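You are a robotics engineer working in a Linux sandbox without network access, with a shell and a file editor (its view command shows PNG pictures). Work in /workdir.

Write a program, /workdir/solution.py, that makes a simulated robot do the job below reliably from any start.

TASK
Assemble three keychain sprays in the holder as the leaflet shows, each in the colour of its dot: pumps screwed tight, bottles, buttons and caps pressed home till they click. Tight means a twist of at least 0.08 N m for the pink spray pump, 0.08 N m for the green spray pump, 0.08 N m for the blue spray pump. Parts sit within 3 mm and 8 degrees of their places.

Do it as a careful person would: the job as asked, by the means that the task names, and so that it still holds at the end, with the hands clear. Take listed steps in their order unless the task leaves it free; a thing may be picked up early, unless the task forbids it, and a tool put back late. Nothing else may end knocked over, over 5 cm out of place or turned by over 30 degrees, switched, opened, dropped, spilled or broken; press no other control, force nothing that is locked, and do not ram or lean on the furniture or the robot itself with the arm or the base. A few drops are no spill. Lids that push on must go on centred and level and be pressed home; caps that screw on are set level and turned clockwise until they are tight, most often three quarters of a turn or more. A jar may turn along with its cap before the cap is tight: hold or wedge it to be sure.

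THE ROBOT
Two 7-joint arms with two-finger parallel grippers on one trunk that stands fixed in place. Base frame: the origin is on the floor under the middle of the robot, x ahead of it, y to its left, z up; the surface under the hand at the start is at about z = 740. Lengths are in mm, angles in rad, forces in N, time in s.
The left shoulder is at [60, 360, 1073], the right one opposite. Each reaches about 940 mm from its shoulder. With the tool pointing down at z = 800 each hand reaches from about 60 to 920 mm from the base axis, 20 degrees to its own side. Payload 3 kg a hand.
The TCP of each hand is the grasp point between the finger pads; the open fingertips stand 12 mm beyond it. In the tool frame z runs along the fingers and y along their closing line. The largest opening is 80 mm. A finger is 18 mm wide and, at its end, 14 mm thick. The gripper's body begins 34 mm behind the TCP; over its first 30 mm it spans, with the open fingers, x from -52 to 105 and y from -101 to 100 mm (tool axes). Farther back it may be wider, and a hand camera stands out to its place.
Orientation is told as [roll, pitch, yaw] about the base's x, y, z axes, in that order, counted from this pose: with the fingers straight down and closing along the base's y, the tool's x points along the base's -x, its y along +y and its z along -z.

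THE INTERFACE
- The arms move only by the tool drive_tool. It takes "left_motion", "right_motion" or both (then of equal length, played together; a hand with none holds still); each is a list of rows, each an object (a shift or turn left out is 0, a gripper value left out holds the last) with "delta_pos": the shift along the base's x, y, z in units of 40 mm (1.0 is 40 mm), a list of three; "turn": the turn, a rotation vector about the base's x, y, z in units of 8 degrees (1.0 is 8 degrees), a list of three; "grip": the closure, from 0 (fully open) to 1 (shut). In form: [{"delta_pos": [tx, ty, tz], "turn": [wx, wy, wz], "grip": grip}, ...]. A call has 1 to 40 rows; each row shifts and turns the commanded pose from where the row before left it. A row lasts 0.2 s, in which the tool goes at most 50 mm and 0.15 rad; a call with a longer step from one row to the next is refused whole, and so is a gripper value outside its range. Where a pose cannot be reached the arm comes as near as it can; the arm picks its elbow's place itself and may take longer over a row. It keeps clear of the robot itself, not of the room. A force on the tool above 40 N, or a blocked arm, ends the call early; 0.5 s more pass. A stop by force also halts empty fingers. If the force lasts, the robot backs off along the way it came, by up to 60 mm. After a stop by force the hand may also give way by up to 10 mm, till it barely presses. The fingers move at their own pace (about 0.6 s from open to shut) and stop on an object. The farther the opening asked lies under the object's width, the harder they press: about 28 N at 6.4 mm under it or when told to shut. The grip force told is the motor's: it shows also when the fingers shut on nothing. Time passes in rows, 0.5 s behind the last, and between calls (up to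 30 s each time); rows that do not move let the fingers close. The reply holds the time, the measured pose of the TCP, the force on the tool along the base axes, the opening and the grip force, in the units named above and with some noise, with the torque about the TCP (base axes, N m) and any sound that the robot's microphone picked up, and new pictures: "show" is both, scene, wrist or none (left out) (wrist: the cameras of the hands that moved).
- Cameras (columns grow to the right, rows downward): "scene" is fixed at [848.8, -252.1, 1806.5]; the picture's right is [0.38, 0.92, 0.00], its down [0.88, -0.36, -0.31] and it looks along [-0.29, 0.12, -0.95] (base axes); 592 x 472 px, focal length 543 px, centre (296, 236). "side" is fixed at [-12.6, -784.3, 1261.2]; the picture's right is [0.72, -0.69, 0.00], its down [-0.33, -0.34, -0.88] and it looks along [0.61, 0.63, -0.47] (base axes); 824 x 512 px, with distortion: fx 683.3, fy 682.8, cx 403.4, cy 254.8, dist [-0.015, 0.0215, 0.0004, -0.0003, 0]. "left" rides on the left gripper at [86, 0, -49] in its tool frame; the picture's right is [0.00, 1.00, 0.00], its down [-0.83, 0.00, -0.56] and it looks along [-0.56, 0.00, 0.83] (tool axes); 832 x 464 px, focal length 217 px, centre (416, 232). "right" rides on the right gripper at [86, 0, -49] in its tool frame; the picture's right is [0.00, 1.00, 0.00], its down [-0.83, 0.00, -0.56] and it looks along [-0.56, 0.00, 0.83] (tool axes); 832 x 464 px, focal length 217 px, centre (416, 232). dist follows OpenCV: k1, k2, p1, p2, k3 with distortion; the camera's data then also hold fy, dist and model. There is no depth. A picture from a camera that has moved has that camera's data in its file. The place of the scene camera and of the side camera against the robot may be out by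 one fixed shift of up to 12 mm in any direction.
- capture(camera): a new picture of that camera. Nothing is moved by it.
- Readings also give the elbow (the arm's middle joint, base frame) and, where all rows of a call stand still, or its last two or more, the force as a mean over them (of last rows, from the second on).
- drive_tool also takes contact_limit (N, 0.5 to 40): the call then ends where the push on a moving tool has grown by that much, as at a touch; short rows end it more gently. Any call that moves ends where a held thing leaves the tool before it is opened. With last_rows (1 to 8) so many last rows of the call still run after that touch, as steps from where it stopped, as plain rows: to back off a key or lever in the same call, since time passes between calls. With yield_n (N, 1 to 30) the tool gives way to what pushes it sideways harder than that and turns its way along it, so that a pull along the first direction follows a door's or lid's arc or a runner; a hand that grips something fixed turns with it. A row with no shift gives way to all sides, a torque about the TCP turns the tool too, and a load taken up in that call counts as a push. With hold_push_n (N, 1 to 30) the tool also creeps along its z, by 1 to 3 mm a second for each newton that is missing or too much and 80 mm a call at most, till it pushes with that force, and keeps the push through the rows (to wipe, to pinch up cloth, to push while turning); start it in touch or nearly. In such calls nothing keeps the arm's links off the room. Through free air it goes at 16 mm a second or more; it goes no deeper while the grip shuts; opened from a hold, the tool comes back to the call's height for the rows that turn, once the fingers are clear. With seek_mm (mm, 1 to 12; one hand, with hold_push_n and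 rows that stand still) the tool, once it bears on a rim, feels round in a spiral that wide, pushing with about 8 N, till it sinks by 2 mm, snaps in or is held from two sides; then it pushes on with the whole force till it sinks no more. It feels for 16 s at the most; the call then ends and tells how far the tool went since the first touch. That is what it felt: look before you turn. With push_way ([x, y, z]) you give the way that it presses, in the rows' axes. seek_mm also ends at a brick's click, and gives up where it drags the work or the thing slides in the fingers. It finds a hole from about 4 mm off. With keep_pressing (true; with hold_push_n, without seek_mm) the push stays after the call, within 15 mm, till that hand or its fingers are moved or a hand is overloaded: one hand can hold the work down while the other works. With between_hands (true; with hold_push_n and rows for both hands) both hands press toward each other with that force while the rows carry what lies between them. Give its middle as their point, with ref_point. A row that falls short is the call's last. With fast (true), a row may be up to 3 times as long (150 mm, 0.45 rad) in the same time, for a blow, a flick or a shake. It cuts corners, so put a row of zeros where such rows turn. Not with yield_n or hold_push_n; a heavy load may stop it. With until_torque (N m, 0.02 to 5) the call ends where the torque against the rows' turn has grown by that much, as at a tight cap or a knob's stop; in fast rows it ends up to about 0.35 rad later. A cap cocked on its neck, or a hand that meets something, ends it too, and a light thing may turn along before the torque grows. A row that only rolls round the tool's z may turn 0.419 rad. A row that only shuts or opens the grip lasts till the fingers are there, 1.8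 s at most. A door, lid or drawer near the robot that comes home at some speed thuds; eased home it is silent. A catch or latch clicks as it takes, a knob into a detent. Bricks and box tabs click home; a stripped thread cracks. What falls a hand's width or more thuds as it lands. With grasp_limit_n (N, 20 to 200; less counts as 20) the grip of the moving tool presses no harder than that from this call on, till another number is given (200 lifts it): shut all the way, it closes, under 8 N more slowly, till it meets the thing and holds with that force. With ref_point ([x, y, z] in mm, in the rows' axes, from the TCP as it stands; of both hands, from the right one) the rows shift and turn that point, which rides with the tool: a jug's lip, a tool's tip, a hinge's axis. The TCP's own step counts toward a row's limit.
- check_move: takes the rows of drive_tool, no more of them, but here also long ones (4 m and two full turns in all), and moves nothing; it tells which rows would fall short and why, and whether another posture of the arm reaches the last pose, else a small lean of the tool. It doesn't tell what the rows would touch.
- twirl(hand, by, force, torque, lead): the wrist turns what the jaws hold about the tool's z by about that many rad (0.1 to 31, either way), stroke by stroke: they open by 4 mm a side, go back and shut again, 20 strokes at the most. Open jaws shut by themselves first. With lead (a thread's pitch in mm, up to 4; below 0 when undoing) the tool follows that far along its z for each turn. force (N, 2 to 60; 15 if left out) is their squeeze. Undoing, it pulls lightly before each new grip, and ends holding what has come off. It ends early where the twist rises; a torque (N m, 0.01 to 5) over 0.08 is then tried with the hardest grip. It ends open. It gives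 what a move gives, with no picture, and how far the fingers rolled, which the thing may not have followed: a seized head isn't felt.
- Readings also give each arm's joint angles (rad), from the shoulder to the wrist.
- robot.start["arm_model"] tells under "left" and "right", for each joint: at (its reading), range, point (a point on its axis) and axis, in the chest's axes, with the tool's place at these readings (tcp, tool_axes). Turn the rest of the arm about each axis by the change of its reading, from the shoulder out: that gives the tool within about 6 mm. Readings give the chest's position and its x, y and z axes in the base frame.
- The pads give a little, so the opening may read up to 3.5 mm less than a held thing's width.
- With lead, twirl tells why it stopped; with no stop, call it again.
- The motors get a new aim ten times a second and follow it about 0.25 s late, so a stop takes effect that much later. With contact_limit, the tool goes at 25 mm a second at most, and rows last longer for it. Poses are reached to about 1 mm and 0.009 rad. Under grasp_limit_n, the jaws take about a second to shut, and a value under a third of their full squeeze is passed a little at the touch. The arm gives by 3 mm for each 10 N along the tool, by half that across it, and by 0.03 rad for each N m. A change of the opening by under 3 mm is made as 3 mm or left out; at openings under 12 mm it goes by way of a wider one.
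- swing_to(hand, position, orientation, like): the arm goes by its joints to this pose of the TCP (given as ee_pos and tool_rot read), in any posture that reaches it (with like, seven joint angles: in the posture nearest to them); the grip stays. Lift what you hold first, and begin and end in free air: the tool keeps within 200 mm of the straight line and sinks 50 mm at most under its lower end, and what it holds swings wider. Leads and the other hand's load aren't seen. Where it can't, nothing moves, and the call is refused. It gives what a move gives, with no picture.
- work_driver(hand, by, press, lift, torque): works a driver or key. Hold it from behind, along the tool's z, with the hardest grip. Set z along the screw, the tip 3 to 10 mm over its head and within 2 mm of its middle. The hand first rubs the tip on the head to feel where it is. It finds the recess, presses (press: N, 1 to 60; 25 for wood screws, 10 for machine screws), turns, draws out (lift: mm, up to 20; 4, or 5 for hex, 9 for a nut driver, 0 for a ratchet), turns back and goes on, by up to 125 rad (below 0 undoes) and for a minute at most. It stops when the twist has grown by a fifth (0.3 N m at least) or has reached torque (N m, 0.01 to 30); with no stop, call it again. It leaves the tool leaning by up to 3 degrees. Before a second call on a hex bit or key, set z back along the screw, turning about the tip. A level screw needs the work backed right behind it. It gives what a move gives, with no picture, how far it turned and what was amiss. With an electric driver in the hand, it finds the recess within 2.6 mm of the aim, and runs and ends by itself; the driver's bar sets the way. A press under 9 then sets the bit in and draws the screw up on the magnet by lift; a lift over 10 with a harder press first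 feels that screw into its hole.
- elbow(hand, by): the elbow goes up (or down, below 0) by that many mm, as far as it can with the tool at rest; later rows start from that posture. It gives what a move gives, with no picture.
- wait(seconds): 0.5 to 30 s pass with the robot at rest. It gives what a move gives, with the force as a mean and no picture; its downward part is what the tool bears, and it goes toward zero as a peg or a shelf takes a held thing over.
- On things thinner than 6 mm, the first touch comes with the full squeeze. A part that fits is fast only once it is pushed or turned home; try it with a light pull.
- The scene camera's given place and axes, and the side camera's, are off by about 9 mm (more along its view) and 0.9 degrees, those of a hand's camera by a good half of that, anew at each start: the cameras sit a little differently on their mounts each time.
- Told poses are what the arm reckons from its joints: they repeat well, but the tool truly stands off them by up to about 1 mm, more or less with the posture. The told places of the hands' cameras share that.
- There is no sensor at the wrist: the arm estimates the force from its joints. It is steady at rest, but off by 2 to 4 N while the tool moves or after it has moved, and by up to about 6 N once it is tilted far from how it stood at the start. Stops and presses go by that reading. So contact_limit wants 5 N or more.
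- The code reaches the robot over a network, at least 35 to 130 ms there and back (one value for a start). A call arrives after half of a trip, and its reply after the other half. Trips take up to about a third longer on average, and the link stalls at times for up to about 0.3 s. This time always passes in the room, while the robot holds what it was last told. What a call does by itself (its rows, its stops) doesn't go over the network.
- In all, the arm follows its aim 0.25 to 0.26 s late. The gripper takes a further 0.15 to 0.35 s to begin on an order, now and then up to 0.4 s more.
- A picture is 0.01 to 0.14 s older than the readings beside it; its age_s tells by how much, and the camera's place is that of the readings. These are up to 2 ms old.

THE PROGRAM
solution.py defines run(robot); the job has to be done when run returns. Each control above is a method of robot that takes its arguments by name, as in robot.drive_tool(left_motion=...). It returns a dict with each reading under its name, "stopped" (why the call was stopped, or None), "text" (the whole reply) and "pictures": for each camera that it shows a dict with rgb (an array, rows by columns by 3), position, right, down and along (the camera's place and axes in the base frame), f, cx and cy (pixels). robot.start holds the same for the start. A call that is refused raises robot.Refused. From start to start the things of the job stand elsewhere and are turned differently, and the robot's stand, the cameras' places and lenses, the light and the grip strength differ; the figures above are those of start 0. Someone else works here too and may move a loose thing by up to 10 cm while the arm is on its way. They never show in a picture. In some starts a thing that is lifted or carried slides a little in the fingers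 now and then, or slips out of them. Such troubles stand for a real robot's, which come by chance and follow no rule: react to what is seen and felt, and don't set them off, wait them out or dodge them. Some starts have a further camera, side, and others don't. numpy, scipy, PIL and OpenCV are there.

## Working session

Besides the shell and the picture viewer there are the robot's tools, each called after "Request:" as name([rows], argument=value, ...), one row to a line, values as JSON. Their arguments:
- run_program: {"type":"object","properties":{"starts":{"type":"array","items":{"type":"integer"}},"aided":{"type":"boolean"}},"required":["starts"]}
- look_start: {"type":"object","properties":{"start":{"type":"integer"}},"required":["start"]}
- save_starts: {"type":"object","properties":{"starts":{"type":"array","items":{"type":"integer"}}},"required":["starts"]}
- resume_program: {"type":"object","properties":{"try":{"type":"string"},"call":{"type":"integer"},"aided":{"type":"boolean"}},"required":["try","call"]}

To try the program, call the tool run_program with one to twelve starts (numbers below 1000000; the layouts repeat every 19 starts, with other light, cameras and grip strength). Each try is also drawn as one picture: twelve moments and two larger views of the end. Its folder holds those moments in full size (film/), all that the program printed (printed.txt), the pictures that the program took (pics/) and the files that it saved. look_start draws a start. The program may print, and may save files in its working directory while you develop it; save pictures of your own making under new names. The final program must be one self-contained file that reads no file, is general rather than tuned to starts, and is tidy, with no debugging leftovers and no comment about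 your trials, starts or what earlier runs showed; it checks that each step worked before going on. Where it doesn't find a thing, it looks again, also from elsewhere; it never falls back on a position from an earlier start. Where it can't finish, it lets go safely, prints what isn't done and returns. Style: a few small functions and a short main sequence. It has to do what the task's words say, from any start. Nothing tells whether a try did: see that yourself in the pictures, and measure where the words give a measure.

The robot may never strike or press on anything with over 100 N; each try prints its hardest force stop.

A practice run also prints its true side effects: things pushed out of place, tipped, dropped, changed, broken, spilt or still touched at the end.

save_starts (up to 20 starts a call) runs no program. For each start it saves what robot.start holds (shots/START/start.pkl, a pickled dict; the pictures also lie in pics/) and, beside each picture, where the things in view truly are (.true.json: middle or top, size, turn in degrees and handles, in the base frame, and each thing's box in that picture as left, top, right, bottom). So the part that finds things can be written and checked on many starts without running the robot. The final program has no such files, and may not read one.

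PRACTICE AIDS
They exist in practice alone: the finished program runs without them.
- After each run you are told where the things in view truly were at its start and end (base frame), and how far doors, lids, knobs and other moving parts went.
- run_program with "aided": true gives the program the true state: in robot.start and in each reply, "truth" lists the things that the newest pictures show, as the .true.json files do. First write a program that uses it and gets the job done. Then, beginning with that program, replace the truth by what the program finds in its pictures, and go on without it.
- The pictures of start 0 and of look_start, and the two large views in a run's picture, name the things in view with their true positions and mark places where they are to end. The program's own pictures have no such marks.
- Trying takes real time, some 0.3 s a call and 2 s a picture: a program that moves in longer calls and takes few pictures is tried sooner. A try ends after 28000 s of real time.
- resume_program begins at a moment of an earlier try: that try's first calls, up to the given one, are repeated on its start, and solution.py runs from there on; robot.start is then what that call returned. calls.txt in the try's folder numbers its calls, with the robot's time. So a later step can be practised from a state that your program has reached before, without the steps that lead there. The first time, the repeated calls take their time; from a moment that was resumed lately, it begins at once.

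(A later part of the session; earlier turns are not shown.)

```bash
cd /workdir; wc -l src/*.py; cat mk.sh dev_log.py; cat src/a_geom.py src/b_model.py src/c_view.py
```

```text
  123 src/a_geom.py
   78 src/b_model.py
  149 src/c_view.py
  199 src/d_arm.py
  216 src/d_parts.py
  100 src/e_bench.py
  172 src/f_grasp.py
  115 src/g_look.py
  241 src/h_work.py
 1393 total
#!/bin/sh
cat /workdir/src/*.py /workdir/dev_log.py "$@" > /workdir/solution.py

# ---------------------------------------------------------------- development harness
import pickle as _pickle, time as _time, traceback as _tb
class Logged:
    def __init__(s, robot):
        s._r = robot; s.start = robot.start; s.Refused = robot.Refused; s.n = 0; s.t = 0
        s.f = open('calls.pkl', 'wb'); s.put('start', {}, robot.start)
    def put(s, name, kw, r):
        r = dict(r)
        if 'pictures' in r:
            r['pictures'] = {k: {**p, 'rgb': cv2.imencode('.png', np.asarray(p['rgb']), [cv2.IMWRITE_PNG_COMPRESSION, 1])[1]} for k, p in r['pictures'].items() if k != 'side'}
        _pickle.dump((name, kw, r), s.f); s.f.flush()
    def __getattr__(s, name):
        def call(**kw):
            s.n += 1
            try: r = getattr(s._r, name)(**kw)
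            except s.Refused as e:
                s.put(name, kw, {'refused': str(e)}); raise
            s.put(name, kw, r); s.t = r.get('time_s', s.t)
            return r
        return call
"""Assemble three keychain sprays in their holder.

The hand cameras find the holder and the parts. Each part is picked with a grasp that is
checked against a model of the bench, turned upright (by way of the other hand if it lies),
and fitted by touch. Lengths are in mm, angles in degrees unless a name says otherwise.
"""
from collections import namedtuple
from dataclasses import dataclass
from functools import cache
from itertools import islice, permutations, product
from operator import itemgetter

import cv2
import numpy as np
from scipy import ndimage
from scipy.optimize import least_squares
from scipy.spatial.transform import Rotation

# ------------------------------------------------------------------ geometry

Solid = namedtuple('Solid', 'pose half radius')     # a box with its four upright edges rounded
inv, norm, first = np.linalg.inv, np.linalg.norm, itemgetter(0)


def pose(place=(0, 0, 0), turn=(0, 0, 0)):
    """A 4 x 4 pose from a place and a rotation vector, or many from many."""
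    T = np.tile(np.eye(4), np.broadcast(place, turn).shape[:-1] + (1, 1))
    T[..., :3, :3], T[..., :3, 3] = Rotation.from_rotvec(np.radians(turn)).as_matrix(), place
    return T


def shift(x=0, y=0, z=0):
    return pose(np.stack(np.broadcast_arrays(x, y, z), -1))


def spin(x=0, y=0, z=0):
    return pose(turn=np.stack(np.broadcast_arrays(x, y, z), -1))


def apply(T, points):
    return np.asarray(points) @ T[..., :3, :3].swapaxes(-1, -2) + (T[:3, 3] if T.ndim == 2 else T[:, None, :3, 3])


def turn_between(A, B):
    """The rotation vector, in base axes, that turns pose A as pose B is turned."""
    return np.degrees(Rotation.from_matrix(B[:3, :3] @ A[:3, :3].T).as_rotvec())


def angle(a, b):
    return np.degrees(np.arccos(np.clip(np.dot(a, b) / norm(a) / norm(b), -1, 1)))


def box(x, y, z, radius=0):
    spans = np.array([x, y, z], float)
    return Solid(pose(spans.mean(1)), np.ptp(spans, axis=1) / 2, radius)


def post(diameter, z, x=0, y=0):
    r = diameter / 2
    return box((x - r, x + r), (y - r, y + r), z, r)


def moved(T, solids):
    return [s._replace(pose=T @ s.pose) for s in solids]


def distance(points, solids):
    """The distance of each point from the nearest solid, below zero inside it."""
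    nearest = np.full(points.shape[:-1], np.inf)
    for T, half, radius in solids:
        x, y, z = np.moveaxis(np.abs((points - T[:3, 3]) @ T[:3, :3]) - (half - (radius, radius, 0)), -1, 0)
        side = np.sqrt(np.maximum(x, 0) ** 2 + np.maximum(y, 0) ** 2) + np.minimum(np.maximum(x, y), 0) - radius
        gap = np.sqrt(np.maximum(side, 0) ** 2 + np.maximum(z, 0) ** 2) + np.minimum(np.maximum(side, z), 0)
        nearest = np.minimum(nearest, gap)
    return nearest


def gap_to(points, solids, within=30):
    """The least distance of a cloud of points, or of each of many, from the solids; told only up to a limit."""
    gaps = np.full(points.shape[:-1], float(within))
    flat, nearest = np.ascontiguousarray(points.reshape(-1, 3).T), gaps.reshape(-1)
    low, high = flat.min(1), flat.max(1)
    for solid in solids:
        middle, reach = solid.pose[:3, 3], np.abs(solid.pose[:3, :3]) @ solid.half + within
        if (middle - reach < high).all() and (middle + reach > low).all():
            near = np.flatnonzero((np.abs(flat - middle[:, None]) < reach[:, None]).all(0))
            nearest[near] = np.minimum(nearest[near], distance(flat.T[near], [solid]))
    return gaps.min(-1)


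def corners(solid):
    """Points round both ends of a solid."""
    T, half, radius = solid
    a = np.radians(np.linspace(0, 90, 7 if radius else 1))
    quarter = half[:2] - radius + radius * np.c_[np.cos(a), np.sin(a)]
    ring = np.concatenate([quarter * signs for signs in product((-1, 1), repeat=2)])
    return apply(T, np.concatenate([np.c_[ring, np.full(len(ring), z)] for z in (-half[2], half[2])]))


def skin(solids, step):
    """Points about a step apart all over the solids."""
    clouds = []
    for T, half, radius in solids:
        grid = np.stack(np.meshgrid(*[np.linspace(-h, h, int(2 * h / step) + 2) for h in half]), -1).reshape(-1, 3)
        grid = grid[(np.abs(grid) > half - 1e-6).any(1)]
        core = np.clip(grid[:, :2], radius - half[:2], half[:2] - radius)
        out = grid[:, :2] - core
        grid[:, :2] = core + out * np.minimum(1, radius / (norm(out, axis=1, keepdims=True) + 1e-9))
        clouds.append(apply(T, grid))
    return np.concatenate(clouds)


def in_the_way(points, eye, solids, margin=1.0):
    """For each solid and each point, whether the point lies behind the solid, seen from the eye."""
    if not solids:
        return np.zeros((0, len(points)), bool)
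    T, half, radius = map(np.array, zip(*solids))
    start = (eye - T[:, None, :3, 3]) @ T[:, :3, :3]
    ray = (points - eye) @ T[:, :3, :3] + 1e-9
    reach = (half + margin - np.outer(radius, (0.1, 0.1, 0)))[:, None] * np.sign(ray)
    enter, leave = ((-reach - start) / ray).max(2), ((reach - start) / ray).min(2)
    return (enter < leave) & (leave > 0) & (enter < 0.985)


# ------------------------------------------------------------------ the bench, the parts, the hand

COLOURS = ('pink', 'green', 'blue')
HOLDER_TOP = 767
DOT_PITCH, DOT_SIZE, DOT_TO_POCKET = 80, 12, 33

# The furniture, counted from the middle of the holder's top.
TABLE = box((-231, 516), (-548, 586), (-70, -27))
MAT = box((-165, 122), (-400, 401), (-27, -19))
WALL = box((-1000, 1000), (586, 700), (-800, 1200))
HOLDER = box((-43, 32), (-125, 125), (-19, 0))
RACK = [box((68.5, 98.5), (-380, -170), (42, 52.5)),
        box((68.5, 98.5), (-380, -370), (-19, 52)), box((68.5, 98.5), (-180, -170), (-19, 52))]
LEAFLET = moved(pose((146, 0, -27), (0, 30.4, 0)), [box((0, 40), (-209, 211), (0, 308))])
CLUTTER = [box((236, 480), (304, 520), (-27, 45), 15), box((255, 460), (320, 510), (45, 100), 40),    # a bin
           box((228, 420), (-460, -276), (-27, 15)),                                                # shirts
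           box((85, 700), (-1300, -585), (-800, 100))]                                              # a cabinet
POSTS = [post(d, (-19, top), -86, y) for y in (205, 275, 345) for d, top in ((20, -8), (12, -2))]


def hull(*solids):
    return np.concatenate([corners(solid) for solid in solids])


@dataclass(eq=False)
class Kind:
    """A kind of part. When it is fitted, its z points up and its x at the dot."""
    name: str
    solids: list
    shapes: list        # its coloured pieces, as they show in pictures
    seat: float         # its height over the holder when it is fitted
    tips: float         # how far down its z the fingertips reach when they fit it
    split: float        # how far up its z the fingers reach that pass it to the other hand
    pushes: tuple = ()  # the steps of force (N) that make it click
    square: bool = False
    faces_dot: bool = False

    @property
    def width(self):
        return 2 * self.solids[0].half[1]


BUMPER = Kind('bumper', [box((-20, 20), (-20, 20), (-11, 11), 9)], [hull(box((-20, 20), (-20, 20), (-11, 11), 9))],
              seat=2, tips=2, split=0, square=True)
BOTTLE = Kind('bottle', [box((-17, 17), (-17, 17), (-32, 30), 6), post(14, (30, 51))],
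              [hull(box((-17, 17), (-17, 17), (-32, 24), 6), post(18, (30, 32))), hull(post(14, (30, 51)))],
              seat=25.5, tips=7, split=-12, pushes=(20, 8), square=True)
COLLAR = Kind('collar', [post(26, (-2.5, 2.5)), box((10, 21), (-3.5, 3.5), (-2, 2)), post(22, (-1.5, 1.5), 28)],
              [hull(post(26, (-2.5, 2.5))), hull(box((10, 21), (-3, 3), (-1.5, 1.5)))],
              seat=63, tips=-3, split=None, faces_dot=True)
PUMP = Kind('pump', [post(24, (-8, 8)), post(18, (8, 14)), post(4, (14, 21)), post(7, (-15, -8)), post(3.3, (-71, -15))],
            [hull(post(24, (-8, 8))), hull(post(18, (8, 14)))], seat=73, tips=-4, split=-23)
BUTTON = Kind('button', [post(13, (-6.5, 6.5))], [hull(post(13, (-6.5, 5.5)), post(11, (5.5, 6.5)))],
              seat=94, tips=-4, split=0, pushes=(5, 5), faces_dot=True)
CAP = Kind('cap', [post(22, (-12, 12))], [hull(post(22, (-12, 10)), post(18, (10, 12)))],
           seat=93, tips=-2, split=0, pushes=(5, 5))
KINDS = (BUMPER, BOTTLE, COLLAR, PUMP, BUTTON, CAP)

PALM = [box((-19, 19), (-102, 102), (-110, -34), 10), box((-27, 27), (-60, 60), (-110, -60), 20),
        box((-52, -19), (-16, 16), (-81, -44.5)),
        *moved(pose((88.5, 0, -64), (0, -34, 0)), [box((-12.5, 12.5), (-13, 13), (-13.5, 13.5))]),   # the camera
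        *moved(pose((54, 0, -83), (0, -21, 0)), [box((-28, 28), (-7, 7), (-6, 6))]),                 # and its stalk
        post(90, (-260, -105)), box((-25, 25), (0, 90), (-155, -115))]
OPEN_PADS = [box((-9, 9), (40, 49.4), (-3.9, 12)), box((-9, 9), (-49.4, -40), (-3.9, 12))]
DOWN = spin(y=180)                                  # the tool points down, its camera toward the robot


def fingers(opening):
    w = opening / 2
    one = [box((-9, 9), (w, w + 14), (-5, 12)), box((-9, 9), (w + 2, w + 20), (-14, -5)),
           box((-10, 10), (w + 4, w + 26), (-34, -14))]
    return one + moved(spin(z=180), one)



PALM_SKIN, ROUGH_PALM, ROUGH_FINGERS = skin(PALM[:5], 8), skin(PALM[:5], 14), skin(fingers(0.01), 9)
PALM_SKIN = np.concatenate([PALM_SKIN, skin(PALM[5:], 16)])

# ------------------------------------------------------------------ pictures

# For each colour: its way in the plane of log(red/green), log(blue/green), and how far out it begins.
HUES = {'pink': ((0.97, 0.24), 0.18), 'green': ((-0.88, -0.47), 0.15), 'blue': ((-0.65, 0.76), 0.135)}
# For each colour: weights of red, green and blue that give nothing on the mat and the table.
TINTS = {'pink': (1, -1.45, 0.45), 'green': (-1, 1.45, -0.45), 'blue': (-1, 0, 1)}


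def camera_pose(picture):
    T = shift(*picture['position'])
    T[:3, :3] = Rotation.from_matrix(np.c_[picture['right'], picture['down'], picture['along']]).as_matrix()
    return T


class View:
    """A picture with its camera's pose, its colours labelled, and the hand that shows in it."""

    def __init__(self, picture, white=None):
        self.rgb, self.f = np.ascontiguousarray(picture['rgb']), picture['f']
        self.centre = np.array([picture['cx'], picture['cy']]) - 0.5
        self.camera = self.told = camera_pose(picture)
        self.tool, self.hand = None, []
        logs = np.log(cv2.GaussianBlur(self.rgb.astype(np.float32), (0, 0), 0.7) + 4)
        chroma = logs[..., ::2] - logs[..., 1:2]
        if white is None:
            white = np.median(chroma[::4, ::4][logs[::4, ::4, 1] >= np.median(logs[::4, ::4, 1])], axis=0)
        self.white, self.gain = white, np.exp([-white[0], 0, -white[1]])
        chroma -= white
        self.labels = np.full(chroma.shape[:2], -1, np.int8)
        for colour, ((a, b), least) in HUES.items():
            out, aside = chroma @ np.float32([a, b]), chroma @ np.float32([-b, a])
            self.labels[(out > least) & (np.abs(aside) < 0.45 * out + 0.03)] = COLOURS.index(colour)
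        self.labels[[0, -1]] = self.labels[:, [0, -1]] = -1

    @property
    def eye(self):
        return self.camera[:3, 3]

    def project(self, points, camera=None):
        q = apply(inv(self.camera if camera is None else camera), points)
        return q[..., :2] / np.maximum(q[..., 2:], 1) * self.f + self.centre

    def on_level(self, pixel, z):
        ray = self.camera[:3, :3] @ np.r_[(pixel - self.centre) / self.f, 1]
        return self.eye + ray * (z - self.eye[2]) / ray[2]

    def inside(self, pixels, margin=3):
        return ((pixels > margin) & (pixels < np.array(self.rgb.shape[1::-1]) - 1 - margin)).all(-1)

    def sees(self, points, solids=()):
        return self.inside(self.project(points)) & ~in_the_way(points, self.eye, self.hand + list(solids)).any(0)

    def labels_at(self, pixels):
        at = np.int_(np.clip(pixels + 0.5, 0, np.array(self.labels.shape[::-1]) - 1))
        return self.labels[at[..., 1], at[..., 0]]

    def richness(self, points, colour):
        """How strongly the colour shows at an array of points."""
        logs = np.log(self.sample(self.project(points)) + 2)
        return (logs[..., ::2] - logs[..., 1:2]) @ HUES[colour][0]

    def sample(self, pixels):
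        """The balanced colours at an array of pixels."""
        flat = np.float32(pixels).reshape(-1, *pixels.shape[-2:])
        return cv2.remap(self.rgb, flat, None, cv2.INTER_LINEAR).reshape(*pixels.shape[:-1], 3) * self.gain


def dot_spots(view, colour):
    """The middles of the dot-sized patches of a colour, taken to lie at the holder's height."""
    _, _, stats, centres = cv2.connectedComponentsWithStats(np.uint8(view.labels == COLOURS.index(colour)))
    spots = []
    for area, pixel in zip(stats[1:, 4], centres[1:]):
        place, right, down = [view.on_level(pixel + d, HOLDER_TOP) for d in ((0, 0), (1, 0), (0, 1))]
        size = np.sqrt(area * norm(np.cross(right - place, down - place)) * 4 / np.pi)
        if area > 5 and 0.6 < size / DOT_SIZE < 1.45 and norm(place[:2]) < 1000:
            spots.append(place)
    return spots


def dot_row(view):
    """The holder's three dots as {colour: place} if the view shows them."""
    rows = []
    for row in product(*[dot_spots(view, colour) for colour in COLOURS]):
        a, b, c = sorted(row, key=lambda place: place[1])
        error = max(abs(norm(a - c) / 2 - DOT_PITCH) / 3, norm((a + c) / 2 - b))
        if error < 2.5 and angle(c - a, (0, 1, 0)) < 20:
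            rows.append((error, dict(zip(COLOURS, row))))
    return min(rows, key=lambda row: row[0])[1] if rows else None


def dot_pixel(view, colour, expected, within):
    """Where the middle of a dot lies in the picture, or None if the dot is not wholly in view."""
    place = min(dot_spots(view, colour), key=lambda spot: norm(spot - expected), default=None)
    if place is None or norm(place - expected) > within:
        return None
    offsets = np.stack(np.meshgrid(*[np.arange(-11, 11.5, 0.5)] * 2, [0]), -1)[:, :, 0]
    out = norm(offsets, axis=-1)
    for _ in range(2):
        tint = view.sample(view.project(place + offsets)) @ TINTS[colour]
        inner, outer = np.median(tint[out < 3.5]), np.median(tint[out > 8.5])
        weight = np.clip(((tint - outer) / max(inner - outer, 1) - 0.2) / 0.6, 0, 1) * (out < 9.5) + 1e-9
        place = place + np.tensordot(weight, offsets) / weight.sum()
    size = np.sqrt(weight.sum() / np.pi)
    if abs(size / DOT_SIZE - 1) < 0.15 and view.sees(place + 0.7 * offsets[::11, ::11].reshape(-1, 3)).all():
        return view.project(place)


def shape_middle(pixels):
    moments = cv2.moments(cv2.convexHull(np.float32(pixels)))
    return np.array([moments['m10'], moments['m01']]) / moments['m00']


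def pad_pixel(views, pad):
    """Where the middle of a black finger pad lies in the pictures."""
    u, v = np.int_(views[0].project(apply(views[0].tool, pad.pose[:3, 3])))
    grey = np.median([view.rgb[v - 50:v + 50, u - 45:u + 45].mean(-1) for view in views], axis=0)
    black = np.median(grey[45:55, 40:50])
    patches, _ = ndimage.label(ndimage.binary_opening(grey < black + 0.25 * (np.median(grey) - black), iterations=2))
    rows, columns = np.nonzero(patches == np.median(patches[45:55, 40:50]))
    return np.array([columns.mean() + u - 45, rows.mean() + v - 50])


def calibrate(views, holder, dots):
    """How a hand camera sits on its mount and where its arm finds the holder, from the dots and the open pads."""
    def unpack(x):
        return pose(x[:3], x[3:6]), holder @ pose(x[6:9], (0, 0, x[9]))

    def errors(x):
        fix, found = unpack(x)
        misses = [view.project(apply(found, dots[colour]), view.told @ fix) - pixel for view, colour, pixel in seen]
        for pad, pixel in pads:
            outline = views[0].project(apply(views[0].tool, corners(pad)), views[0].told @ fix)
            misses.append(shape_middle(outline) - pixel)
        return np.r_[np.ravel(misses), x * (0.03, 0.03, 0.02, 0.3, 0.3, 0.3, 0, 0, 0.2, 0)]

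    x, pads = np.zeros(10), []
    for within in (35, 6):
        seen = [(view, colour, dot_pixel(view, colour, apply(unpack(x)[1], dots[colour]), within))
                for view in views for colour in COLOURS]
        seen = [entry for entry in seen if entry[2] is not None]
        if len(seen) < 7:
            return None
        x = x + least_squares(lambda dx: errors(x + dx - 1), np.ones(10), loss='soft_l1', f_scale=0.3, diff_step=0.01).x - 1
        for view in views:
            view.camera = view.told @ unpack(x)[0]
        pads = [(pad, pad_pixel(views, pad)) for pad in OPEN_PADS]
    return unpack(x)
```

```bash
cd /workdir; cat src/d_arm.py src/d_parts.py
```

```text
# ------------------------------------------------------------------ the arms

class Trouble(Exception):
    """A step did not go as it should."""


class Joints:
    """An arm's kinematics, for many postures at once."""

    def __init__(self, start, name):
        model = start['arm_model'][name]
        chest = shift(*start['chest position'])
        chest[:3, :3] = np.transpose(start['chest axes'])
        self.zero, (self.low, self.high) = np.array(model['at']), np.transpose(model['range'])
        self.points = apply(chest, model['point'])
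        self.axes = model['axis'] / norm(model['axis'], axis=1, keepdims=True) @ chest[:3, :3].T
        self.cross = np.cross(np.eye(3), self.axes[:, None])
        self.tool = shift(*model['tcp'])
        self.tool[:3, :3] = Rotation.from_matrix(np.transpose(model['tool_axes'])).as_matrix()
        self.tool = chest @ self.tool

    def forward(self, postures):
        """The tool's poses, and the joints' points and axes."""
        a = (postures - self.zero)[:, :, None, None]
        turns = np.eye(3) + np.sin(a) * self.cross + (1 - np.cos(a)) * (self.cross @ self.cross)
        T, points, axes = np.tile(np.eye(4), (len(a), 1, 1)), [], []
        for j in range(7):
            points.append(T[:, :3, :3] @ self.points[j] + T[:, :3, 3])
            axes.append(T[:, :3, :3] @ self.axes[j])
            T[:, :3, :3] = T[:, :3, :3] @ turns[:, j]
            T[:, :3, 3] = points[-1] - T[:, :3, :3] @ self.points[j]
        return T @ self.tool, np.stack(points, 1), np.stack(axes, 1)

    def solve(self, goal, seeds):
        """The postures, found from the seeds, that put the tool at the goal."""
        q = np.clip(seeds, self.low, self.high)
        for _ in range(24):
            T, points, axes = self.forward(q)
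            turn = Rotation.from_matrix(goal[:3, :3] @ T[:, :3, :3].transpose(0, 2, 1)).as_rotvec()
            error = np.c_[(goal[:3, 3] - T[:, :3, 3]) / 300, turn]
            done = norm(error, axis=1) < 2e-3
            if done.all():
                break
            J = np.concatenate([np.cross(axes, T[:, None, :3, 3] - points) / 300, axes], 2)
            step = (J @ np.linalg.solve(J.transpose(0, 2, 1) @ J + 1e-3 * np.eye(6), error[..., None]))[..., 0]
            step *= np.minimum(1, 0.5 / (np.abs(step).max(1, keepdims=True) + 1e-9))
            q = np.clip(q + step, self.low + 0.15, self.high - 0.15)
        return q[done]

    def link_gap(self, postures, solids):
        """How far the elbow, the forearm and the wrist stay from the solids."""
        _, points, axes = self.forward(postures)
        elbow, wrist = points[:, 3], points[:, 5]
        balls = [(elbow, 125), ((elbow + wrist) / 2, 105), (wrist + 65 * axes[:, 5], 70),
                 (wrist - 65 * axes[:, 5], 70), (wrist, 80)]
        return np.min([distance(centre, solids) - radius for centre, radius in balls], axis=0)


class Arm:
    def __init__(self, bench, name):
        self.bench, self.robot, self.name = bench, bench.robot, name
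        self.side = 1 if name == 'left' else -1
        self.rest = shift(430, self.side * 330, 1020) @ DOWN
        self.joints = Joints(self.robot.start, name)
        self.bias = np.eye(4)       # from this arm's reckoning to the bench as both arms know it
        self.mount = inv(self.tool) @ camera_pose(self.robot.start['pictures'][name])
        self.fix = np.eye(4)        # where the camera truly sits, against its told pose
        self.white = None           # the camera's colour cast
        self.part = None            # the part in the hand,
        self.hold = None            # the tool's pose in that part's frame,
        self.held_width = 0         # and the opening with which it was taken

    def reading(self, name):
        return np.array(self.bench.readings[f'{self.name}_{name}'], float)

    @property
    def tool(self):
        T = shift(*self.reading('ee_pos'))
        T[:3, :3] = Rotation.from_euler('xyz', self.reading('tool_rot')).as_matrix()
        return self.bias @ T @ DOWN

    @property
    def width(self):
        return float(self.reading('grip_width'))

    def load(self):
        return moved(inv(self.hold), self.part.kind.solids) if self.part else []

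    def body(self):
        return moved(self.tool, PALM + fingers(self.width) + self.load())

    def look(self):
        view = View(self.robot.capture(camera=self.name)['pictures'][self.name], self.white)
        view.camera, view.tool = self.bias @ view.told @ self.fix, self.bias @ view.told @ inv(self.mount)
        view.hand = moved(view.tool, PALM[:1] + fingers(self.width))
        return view

    def call(self, control, **arguments):
        try:
            reply = getattr(self.robot, control)(**arguments)
        except self.robot.Refused as refusal:
            raise Trouble(f'the {self.name} arm refused: {refusal}')
        self.bench.readings.update(reply)
        self.bench.clicks += 'heard: snap' in reply['text']
        if 'blocked' in (reply['stopped'] or ''):
            raise Trouble(f'the {self.name} arm was blocked')
        if self.part and self.width < max(self.held_width - 4, self.held_width / 3):
            part, self.part = self.part, None
            raise Trouble(f'the {part} slipped out of the hand')
        return reply

    def drive(self, rows, **options):
        return self.call('drive_tool', **{f'{self.name}_motion': rows}, **options)

    def line(self, goal, speed=120, **options):
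        """Go straight to a pose of the tool, and tell whether something stopped it."""
        way, turn = goal[:3, 3] - self.tool[:3, 3], turn_between(self.tool, goal)
        count = int(min(40, max(norm(way) / (0.2 * speed), norm(turn) / 6) + 1))
        row = {'delta_pos': (way / count / 40).tolist(), 'turn': (turn / count / 8).tolist()}
        return bool(self.drive([row] * count, **options)['stopped'])

    def grip(self, opening):
        if abs(opening - self.width) > 2 or opening == 0:
            self.drive([{'grip': 1 - opening / 80}])

    def pinch(self, part, hold, least, most):
        """Shut the fingers on a part, and check by their opening that they have it."""
        self.grip(0)
        if not max(least - 4, 0.6) < self.width < most + 2:
            raise Trouble(f'the fingers missed the {part}')
        self.part, self.hold, self.held_width, part.pose = part, hold, self.width, None

    def let_go(self, spare=12):
        self.part = None
        self.grip(min(self.width + spare, 80))

    def posture(self, goal, near=None):
        """An easy posture for a pose of the tool, elbow up and clear of the room, and its cost; or None."""
        near = self.reading('joint angles') if near is None else near
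        way = goal[:3, 3] - self.joints.points[0]
        heading = np.arctan2(way[1], way[0]) * self.joints.axes[0, 2]
        seeds = [near] + [(heading - 0.6 * swivel, 0.3, swivel, 2.0, bend, 0.9, roll)
                          for swivel in (-0.7, 0, 0.7) for bend in (-1, 0, 1) for roll in (-2.6, -0.8, 1)]
        q = self.joints.solve(goal, np.array(seeds))
        gap = self.joints.link_gap(q, self.bench.furniture) if len(q) else np.zeros(0)
        q, gap = q[gap > 5], gap[gap > 5]
        if len(q) == 0:
            return None, np.inf
        spare = np.minimum(q - self.joints.low, self.joints.high - q)
        cost = (0.3 * np.abs(q - near).max(1) + 0.5 * q[:, 2] ** 2 + 0.5 * (q[:, 0] - heading) ** 2
                + 0.15 * q[:, 4] ** 2 + np.exp(-gap / 20) + np.exp(2 - spare / 0.12).sum(1))
        return q[np.argmin(cost)], cost.min()

    def reaches(self, goal):
        return self.posture(goal)[1] < 5

    def bother(self, goal):
        """A rough cost of turning the hand to a pose; it cannot roll through the side where its camera points inward."""
        now, then = [(self.side * np.degrees(np.arctan2(-T[1, 0], -T[0, 0])) - 110) % 360 for T in (self.tool, goal)]
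        return abs(then - now) / 400 + (abs(then - 200) / 200) ** 4

    def way_is_free(self, start, end):
        steps = np.linspace(start, end, int(np.abs(end - start).max() / 0.04) + 3)[1:-1]
        points = np.concatenate([PALM_SKIN[::3], skin(fingers(self.width) + self.load(), 8)])
        things = self.bench.obstacles(self)
        return (self.joints.link_gap(steps, self.bench.furniture).min() > 0 and
                all(gap_to(apply(T, points), things) > 6 for T in self.joints.forward(steps)[0]))

    def routes(self, goal, start, end):
        yield [end]
        for height in (110, 160, 220, 280):
            over = [self.posture(shift(z=max(0, HOLDER_TOP + height - T[2, 3])) @ T, q)[0]
                    for T, q in ((self.tool, start), (goal, end))]
            yield from ([over[0], end], [over[1], end], over + [end])
        aside = self.posture(self.rest)[0]
        yield from ([aside, end], [over[0], aside, over[1], end])

    def swing(self, goal):
        """Go to a pose through free air, by way of higher poses where something is in the way."""
        start, end = self.reading('joint angles'), self.posture(goal)[0]
        if end is None:
            raise Trouble(f'the {self.name} arm cannot reach')
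        for route in self.routes(goal, start, end):
            if all(q is not None for q in route) and all(map(self.way_is_free, [start] + route, route)):
                for q in route:
                    T = inv(self.bias) @ goal if q is end else self.joints.forward(q[None])[0][0]
                    angles = Rotation.from_matrix((T @ DOWN)[:3, :3]).as_euler('xyz')
                    if self.call('swing_to', hand=self.name, position=T[:3, 3].tolist(), orientation=angles.tolist(),
                                 like=q.tolist())['stopped']:
                        raise Trouble(f'the {self.name} arm was stopped on its way')
                return
        raise Trouble(f'the {self.name} arm has no free way')

    def park(self):
        if norm((self.tool - self.rest)[:3, 3]) > 10:
            self.swing(self.rest)



# ------------------------------------------------------------------ finding the parts

CELL = 3.5


class Part:
    def __init__(self, kind, colour, where=None):
        self.kind, self.colour, self.pose = kind, colour, where
        self.fitted = False

    def __str__(self):
        return f'{self.colour} {self.kind.name}'

    def solids(self):
        return [] if self.pose is None else moved(self.pose, self.kind.solids)


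def outline(view, shapes):
    """Points on the outline of the shapes in a view, their pixels and the outline's normals there."""
    hulls, found = [], []
    for points in shapes:
        pixels = view.project(points)
        order = cv2.convexHull(np.float32(pixels), returnPoints=False)[:, 0]
        ring = np.c_[points, pixels][np.r_[order, order[0]]]
        edges = np.diff(ring, axis=0)
        lengths = norm(edges[:, 3:], axis=1) + 1e-9
        normals = edges[:, [4, 3]] * (1, -1) / lengths[:, None]
        ends = np.cumsum(lengths)
        count = int(np.clip(ends[-1] / 2, 8, 90))
        along = (np.arange(count) + 0.5) * ends[-1] / count
        i = np.searchsorted(ends, along)
        points = ring[i + 1, :3] - edges[i, :3] * ((ends[i] - along) / lengths[i])[:, None]
        hulls.append((normals, (normals * ring[1:, 3:]).sum(1)))
        found.append(np.c_[points, view.project(points), normals[i]])
    for i, j in permutations(range(len(shapes)), 2):
        beyond = found[i][:, 3:5] + found[i][:, 5:]
        found[i] = found[i][(beyond @ hulls[j][0].T - hulls[j][1]).max(1) > 0.5]
    return np.split(np.concatenate(found), (3, 5), axis=1)


def edge_misses(view, colour, pixels, normals, reach):
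    """How far out the colour's edge lies from each outline point, whether there is one, and whether that can be told."""
    line = pixels[:, None] + np.linspace(-reach, reach, 13)[:, None] * normals[:, None]
    labels = view.labels_at(line)
    own = labels == COLOURS.index(colour)
    told = own[:, :3].any(1) | (labels[:, :7] < 0).all(1)
    edge = own[:, :4].any(1) & ~own[:, -2:].any(1)
    cover = own.mean(1)
    if reach < 3.5:
        tint = view.sample(line) @ TINTS[colour]
        inner, outer = tint[:, :5].max(1, keepdims=True), tint[:, -2:].mean(1, keepdims=True)
        share = np.clip(((tint - outer) / np.maximum(inner - outer, 1) - 0.15) / 0.7, 0, 1)
        share = np.maximum.accumulate(share[:, ::-1], axis=1)
        cover = np.where(edge, share.mean(1), cover)
    return (cover - 0.5) * 2 * reach * 13 / 12, edge, told


def best_views(part, views, others):
    """The nearest views of the part, each with the solids that may hide it and those of its colour in line with it."""
    middle, size = part.pose[None, :3, 3], max(norm(shape, axis=1).max() for shape in part.kind.shapes) + 8
    solids, chosen = [s for _, s in others], []
    for view in sorted(views, key=lambda view: norm(view.eye - middle)):
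        if view.inside(view.project(middle[0]), 5 - size / 2) and len(chosen) < 6:
            front = in_the_way(middle, view.eye, solids, size)[:, 0]
            line = in_the_way(2 * middle - view.eye, view.eye, solids, size)[:, 0]
            blockers = [s for s, hides in zip(solids, front) if hides]
            if view.sees(apply(part.pose, part.kind.shapes[0][::9]), blockers).mean() > 0.2:
                chosen.append((view, blockers, [s for (colour, s), on in zip(others, line) if on and colour == part.colour]))
    return chosen


def fit(part, views, others=(), slack=(20, 20, 20, 30, 30, 30), axes=np.eye(3), reaches=(7, 5, 3, 3)):
    """Move the part so that its outline lies on its colour's edges, and tell what share of it then does.

    slack is how far it may shift along and turn about the axes; others are (colour, solid) round it.
    """
    start, stiff, views = part.pose, 1 / np.r_[slack, 0.3], best_views(part, views, others)
    for reach in reaches:
        slopes, misses, good = [np.zeros((0, 7))], [[]], [[]]
        for view, blockers, alike in views:
            points, pixels, normals = outline(view, [apply(part.pose, shape) for shape in part.kind.shapes])
            miss, edge, told = edge_misses(view, part.colour, pixels, normals, reach)
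            told &= view.sees(points, blockers) & ~in_the_way(2 * points - view.eye, view.eye, alike).any(0)
            q = apply(inv(view.camera), points)
            slope = np.c_[normals, -(normals * q[:, :2]).sum(1) / q[:, 2]] * view.f / q[:, 2:] @ view.camera[:3, :3].T
            twist = np.radians(np.cross(points - part.pose[:3, 3], slope))
            if part.kind in (PUMP, BUTTON, CAP):
                twist -= np.outer(twist @ part.pose[:3, 2], part.pose[:3, 2])
            slopes.append(np.c_[slope @ axes, twist @ axes, np.ones(len(q))][told])
            misses.append(miss[told])
            good.append(edge[told] | (reach > 3.5))
        slopes, misses, good = map(np.concatenate, (slopes, misses, good))
        gone, step = np.r_[(part.pose - start)[:3, 3] @ axes, turn_between(start, part.pose) @ axes, 0], np.zeros(7)
        for _ in range(4):
            weights = 0.5 * good / (1 + ((misses - slopes @ step) / (0.7 if reach < 3.5 else reach / 2)) ** 2)
            step = np.linalg.solve(slopes.T * weights @ slopes + np.diag(stiff ** 2),
                                   slopes.T @ (weights * misses) - stiff ** 2 * gone)
        part.pose = pose(part.pose[:3, 3] + axes @ step[:3], axes @ step[3:6]) @ shift(*-part.pose[:3, 3]) @ part.pose
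    return (good * np.exp(-(misses - slopes @ step) ** 2 / 2)).sum() / (len(good) + 25)


def tube_scores(views, middle, axes):
    """For each axis of a pump, how clearly a thin line shows where its tube would then be (0 to 1)."""
    points = middle - np.linspace(18, 66, 9)[:, None] * axes[:, None]
    total, count = np.zeros((2, len(axes)))
    for view, blockers, _ in views:
        across = np.cross(axes, middle - view.eye)
        across *= max(1, norm(middle - view.eye) / view.f) / norm(across, axis=1, keepdims=True)
        strip = points[:, :, None] + np.arange(-5, 6)[:, None] * across[:, None, None]
        grey = np.log(view.sample(view.project(strip)).mean(-1) + 8)
        left, right = grey[..., 3:-3] - grey[..., :-6], grey[..., 3:-3] - grey[..., 6:]
        ridge = np.maximum(np.minimum(left, right), -0.6 * np.maximum(left, right)).max(-1)
        seen = view.sees(points.reshape(-1, 3), blockers).reshape(ridge.shape)
        total += (np.clip(ridge / 0.12, 0, 1) * seen).sum(1)
        count += seen.sum(1)
    return total / (count + 5)


def variants(part, views, others):
    """The poses about the part's middle that its main piece cannot tell apart, each with what else speaks for it."""
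    T, middle = part.pose, part.pose[:3, 3]
    if part.kind is PUMP:
        poses = np.array([pose(middle, (0, 0, yaw)) @ spin(y=tilt) for yaw in range(0, 360, 4) for tilt in (90, 80, 100)])
        scores = tube_scores(best_views(part, views, others), middle, poses[:, :3, 2]).reshape(-1, 3) * (1, 0.8, 0.8)
        best = scores.max(1)
        peaks = np.flatnonzero(best == ndimage.maximum_filter1d(best, 15, mode='wrap'))
        return [(poses[3 * i + scores[i].argmax()], 0.4 * min(best[i], 0.8) - 0.2) for i in sorted(peaks, key=best.item)[-3:]]
    if part.kind is COLLAR:
        poses = [T @ spin(z=yaw) for yaw in range(0, 360, 5)]
        tabs = np.array([apply(U, list(product((15, 17, 19), (-2, 0, 2), [0]))) for U in poses])
        cover = [(view.labels_at(view.project(tabs)) == COLOURS.index(part.colour)).mean(1) for view in views]
        return [(poses[np.argmax(np.sum(cover, axis=0))], 0)]
    return [(T, 0)] + [(T @ spin(x=180), 0)] * (part.kind is BOTTLE)


def trial(part, guess, views, others):
    """How well the part, near a guessed pose, explains the views, and its pose then."""
    part, results = Part(part.kind, part.colour, guess), []
    if part.kind in (PUMP, COLLAR):
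        fit(part, views, others, slack=(20, 20, 20, 1, 1, 1), reaches=(7, 4))
    for part.pose, bonus in variants(part, views, others):
        share = fit(part, views, others, slack=(20, 20, 20) + (2 if part.kind is PUMP else 10,) * 3)
        results.append((share + bonus, part.pose))
    return max(results, key=first)


def coloured_space(bench, views):
    """For each colour, the points over the table that show it in nearly all views that see them."""
    grid = np.mgrid[-231:225:CELL, -548:540:CELL, -25:34:CELL].reshape(3, -1).T
    points, votes, space = apply(bench.holder, grid), np.zeros((4, len(grid)), np.uint8), {}
    for view in views:
        votes[view.labels_at(view.project(points)), np.arange(len(grid))] += 1
    for number, colour in enumerate(COLOURS):
        some = points[votes[number] >= min(3, len(views))]
        some = some[(distance(some, bench.furniture) > 1) & (distance(some, moved(bench.holder, LEAFLET + CLUTTER)) > 7)]
        yes, no = np.zeros((2, len(some)))
        for view in views:
            labels, seen = view.labels_at(view.project(some)), view.sees(some, bench.screens)
            yes += seen & (labels == number)
            no += seen & (labels < 0)
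        space[colour] = some[(yes >= 2) & (no <= 0.2 * yes)]
    return space


def clumps(points):
    if len(points) == 0:
        return []
    cells = tuple(np.int_((points - points.min(0)) / (1.1 * CELL)).T)
    filled = np.zeros(np.max(cells, axis=1) + 1, bool)
    filled[cells] = True
    numbers = ndimage.label(filled)[0][cells]
    return [points[numbers == n] for n in np.flatnonzero(np.bincount(numbers) >= 8)]


def guesses(kind, clump):
    """The few resting poses in which the kind of part best fills a clump."""
    solids = kind.solids[:len(kind.shapes)]
    volume = sum(2 * s.half[2] * (4 * s.half[0] * s.half[1] - 0.86 * s.radius ** 2) for s in solids) / CELL ** 3
    if not 0.25 < len(clump) / volume < 8:
        return []
    thin = max(1, len(clump) // 300)
    points, ranked = clump[::thin], []
    for tilt in (0, 90):
        tries = []
        for yaw in range(0, 180 if tilt else 90 if kind.square else 1, 15):
            T = pose(points.mean(0), (0, 0, yaw)) @ spin(y=tilt)
            for reach in (8, 4, 1):
                inside = distance(points, moved(T, solids)) < reach
                T[:3, 3] = points[inside].mean(0) if inside.any() else T[:3, 3]
            common = min(inside.sum() * thin, volume)
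            tries.append((common / (len(clump) + volume - common), T))
        ranked.append(max(tries, key=first))
    best = max(ranked, key=first)[0]
    return [T for overlap, T in ranked if overlap > max(0.2, 0.7 * best)][:1 if kind is PUMP else 2]


def search(bench, views):
    """Give each part that has no pose the clump of its colour which it explains best."""
    for colour, space in coloured_space(bench, views).items():
        kin, tried = [part for part in bench.parts if part.colour == colour], {}
        while True:
            space = space[distance(space, [s for part in kin for s in part.solids()]) > 4]
            options = []
            for part, clump in product([part for part in kin if part.pose is None], clumps(space)):
                key = str(part), clump.tobytes()
                if key not in tried:
                    tried[key] = [trial(part, T, views, bench.round(part)) for T in guesses(part.kind, clump)]
                options += [(share, T, part) for share, T in tried[key]]
            share, T, part = max(options, key=first, default=(0, None, None))
            if share < 0.33:
                break
            part.pose, part.share = T, share
            part.rival = max([s for s, U, p in options if p is not part and norm(U[:3, 3] - T[:3, 3]) < 12], default=0)
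            part.flip = max([s for s, U, p in options if p is part and (angle(U[:3, 2], T[:3, 2]) > 40 or norm(U[:3, 3] - T[:3, 3]) > 12)], default=0)
```

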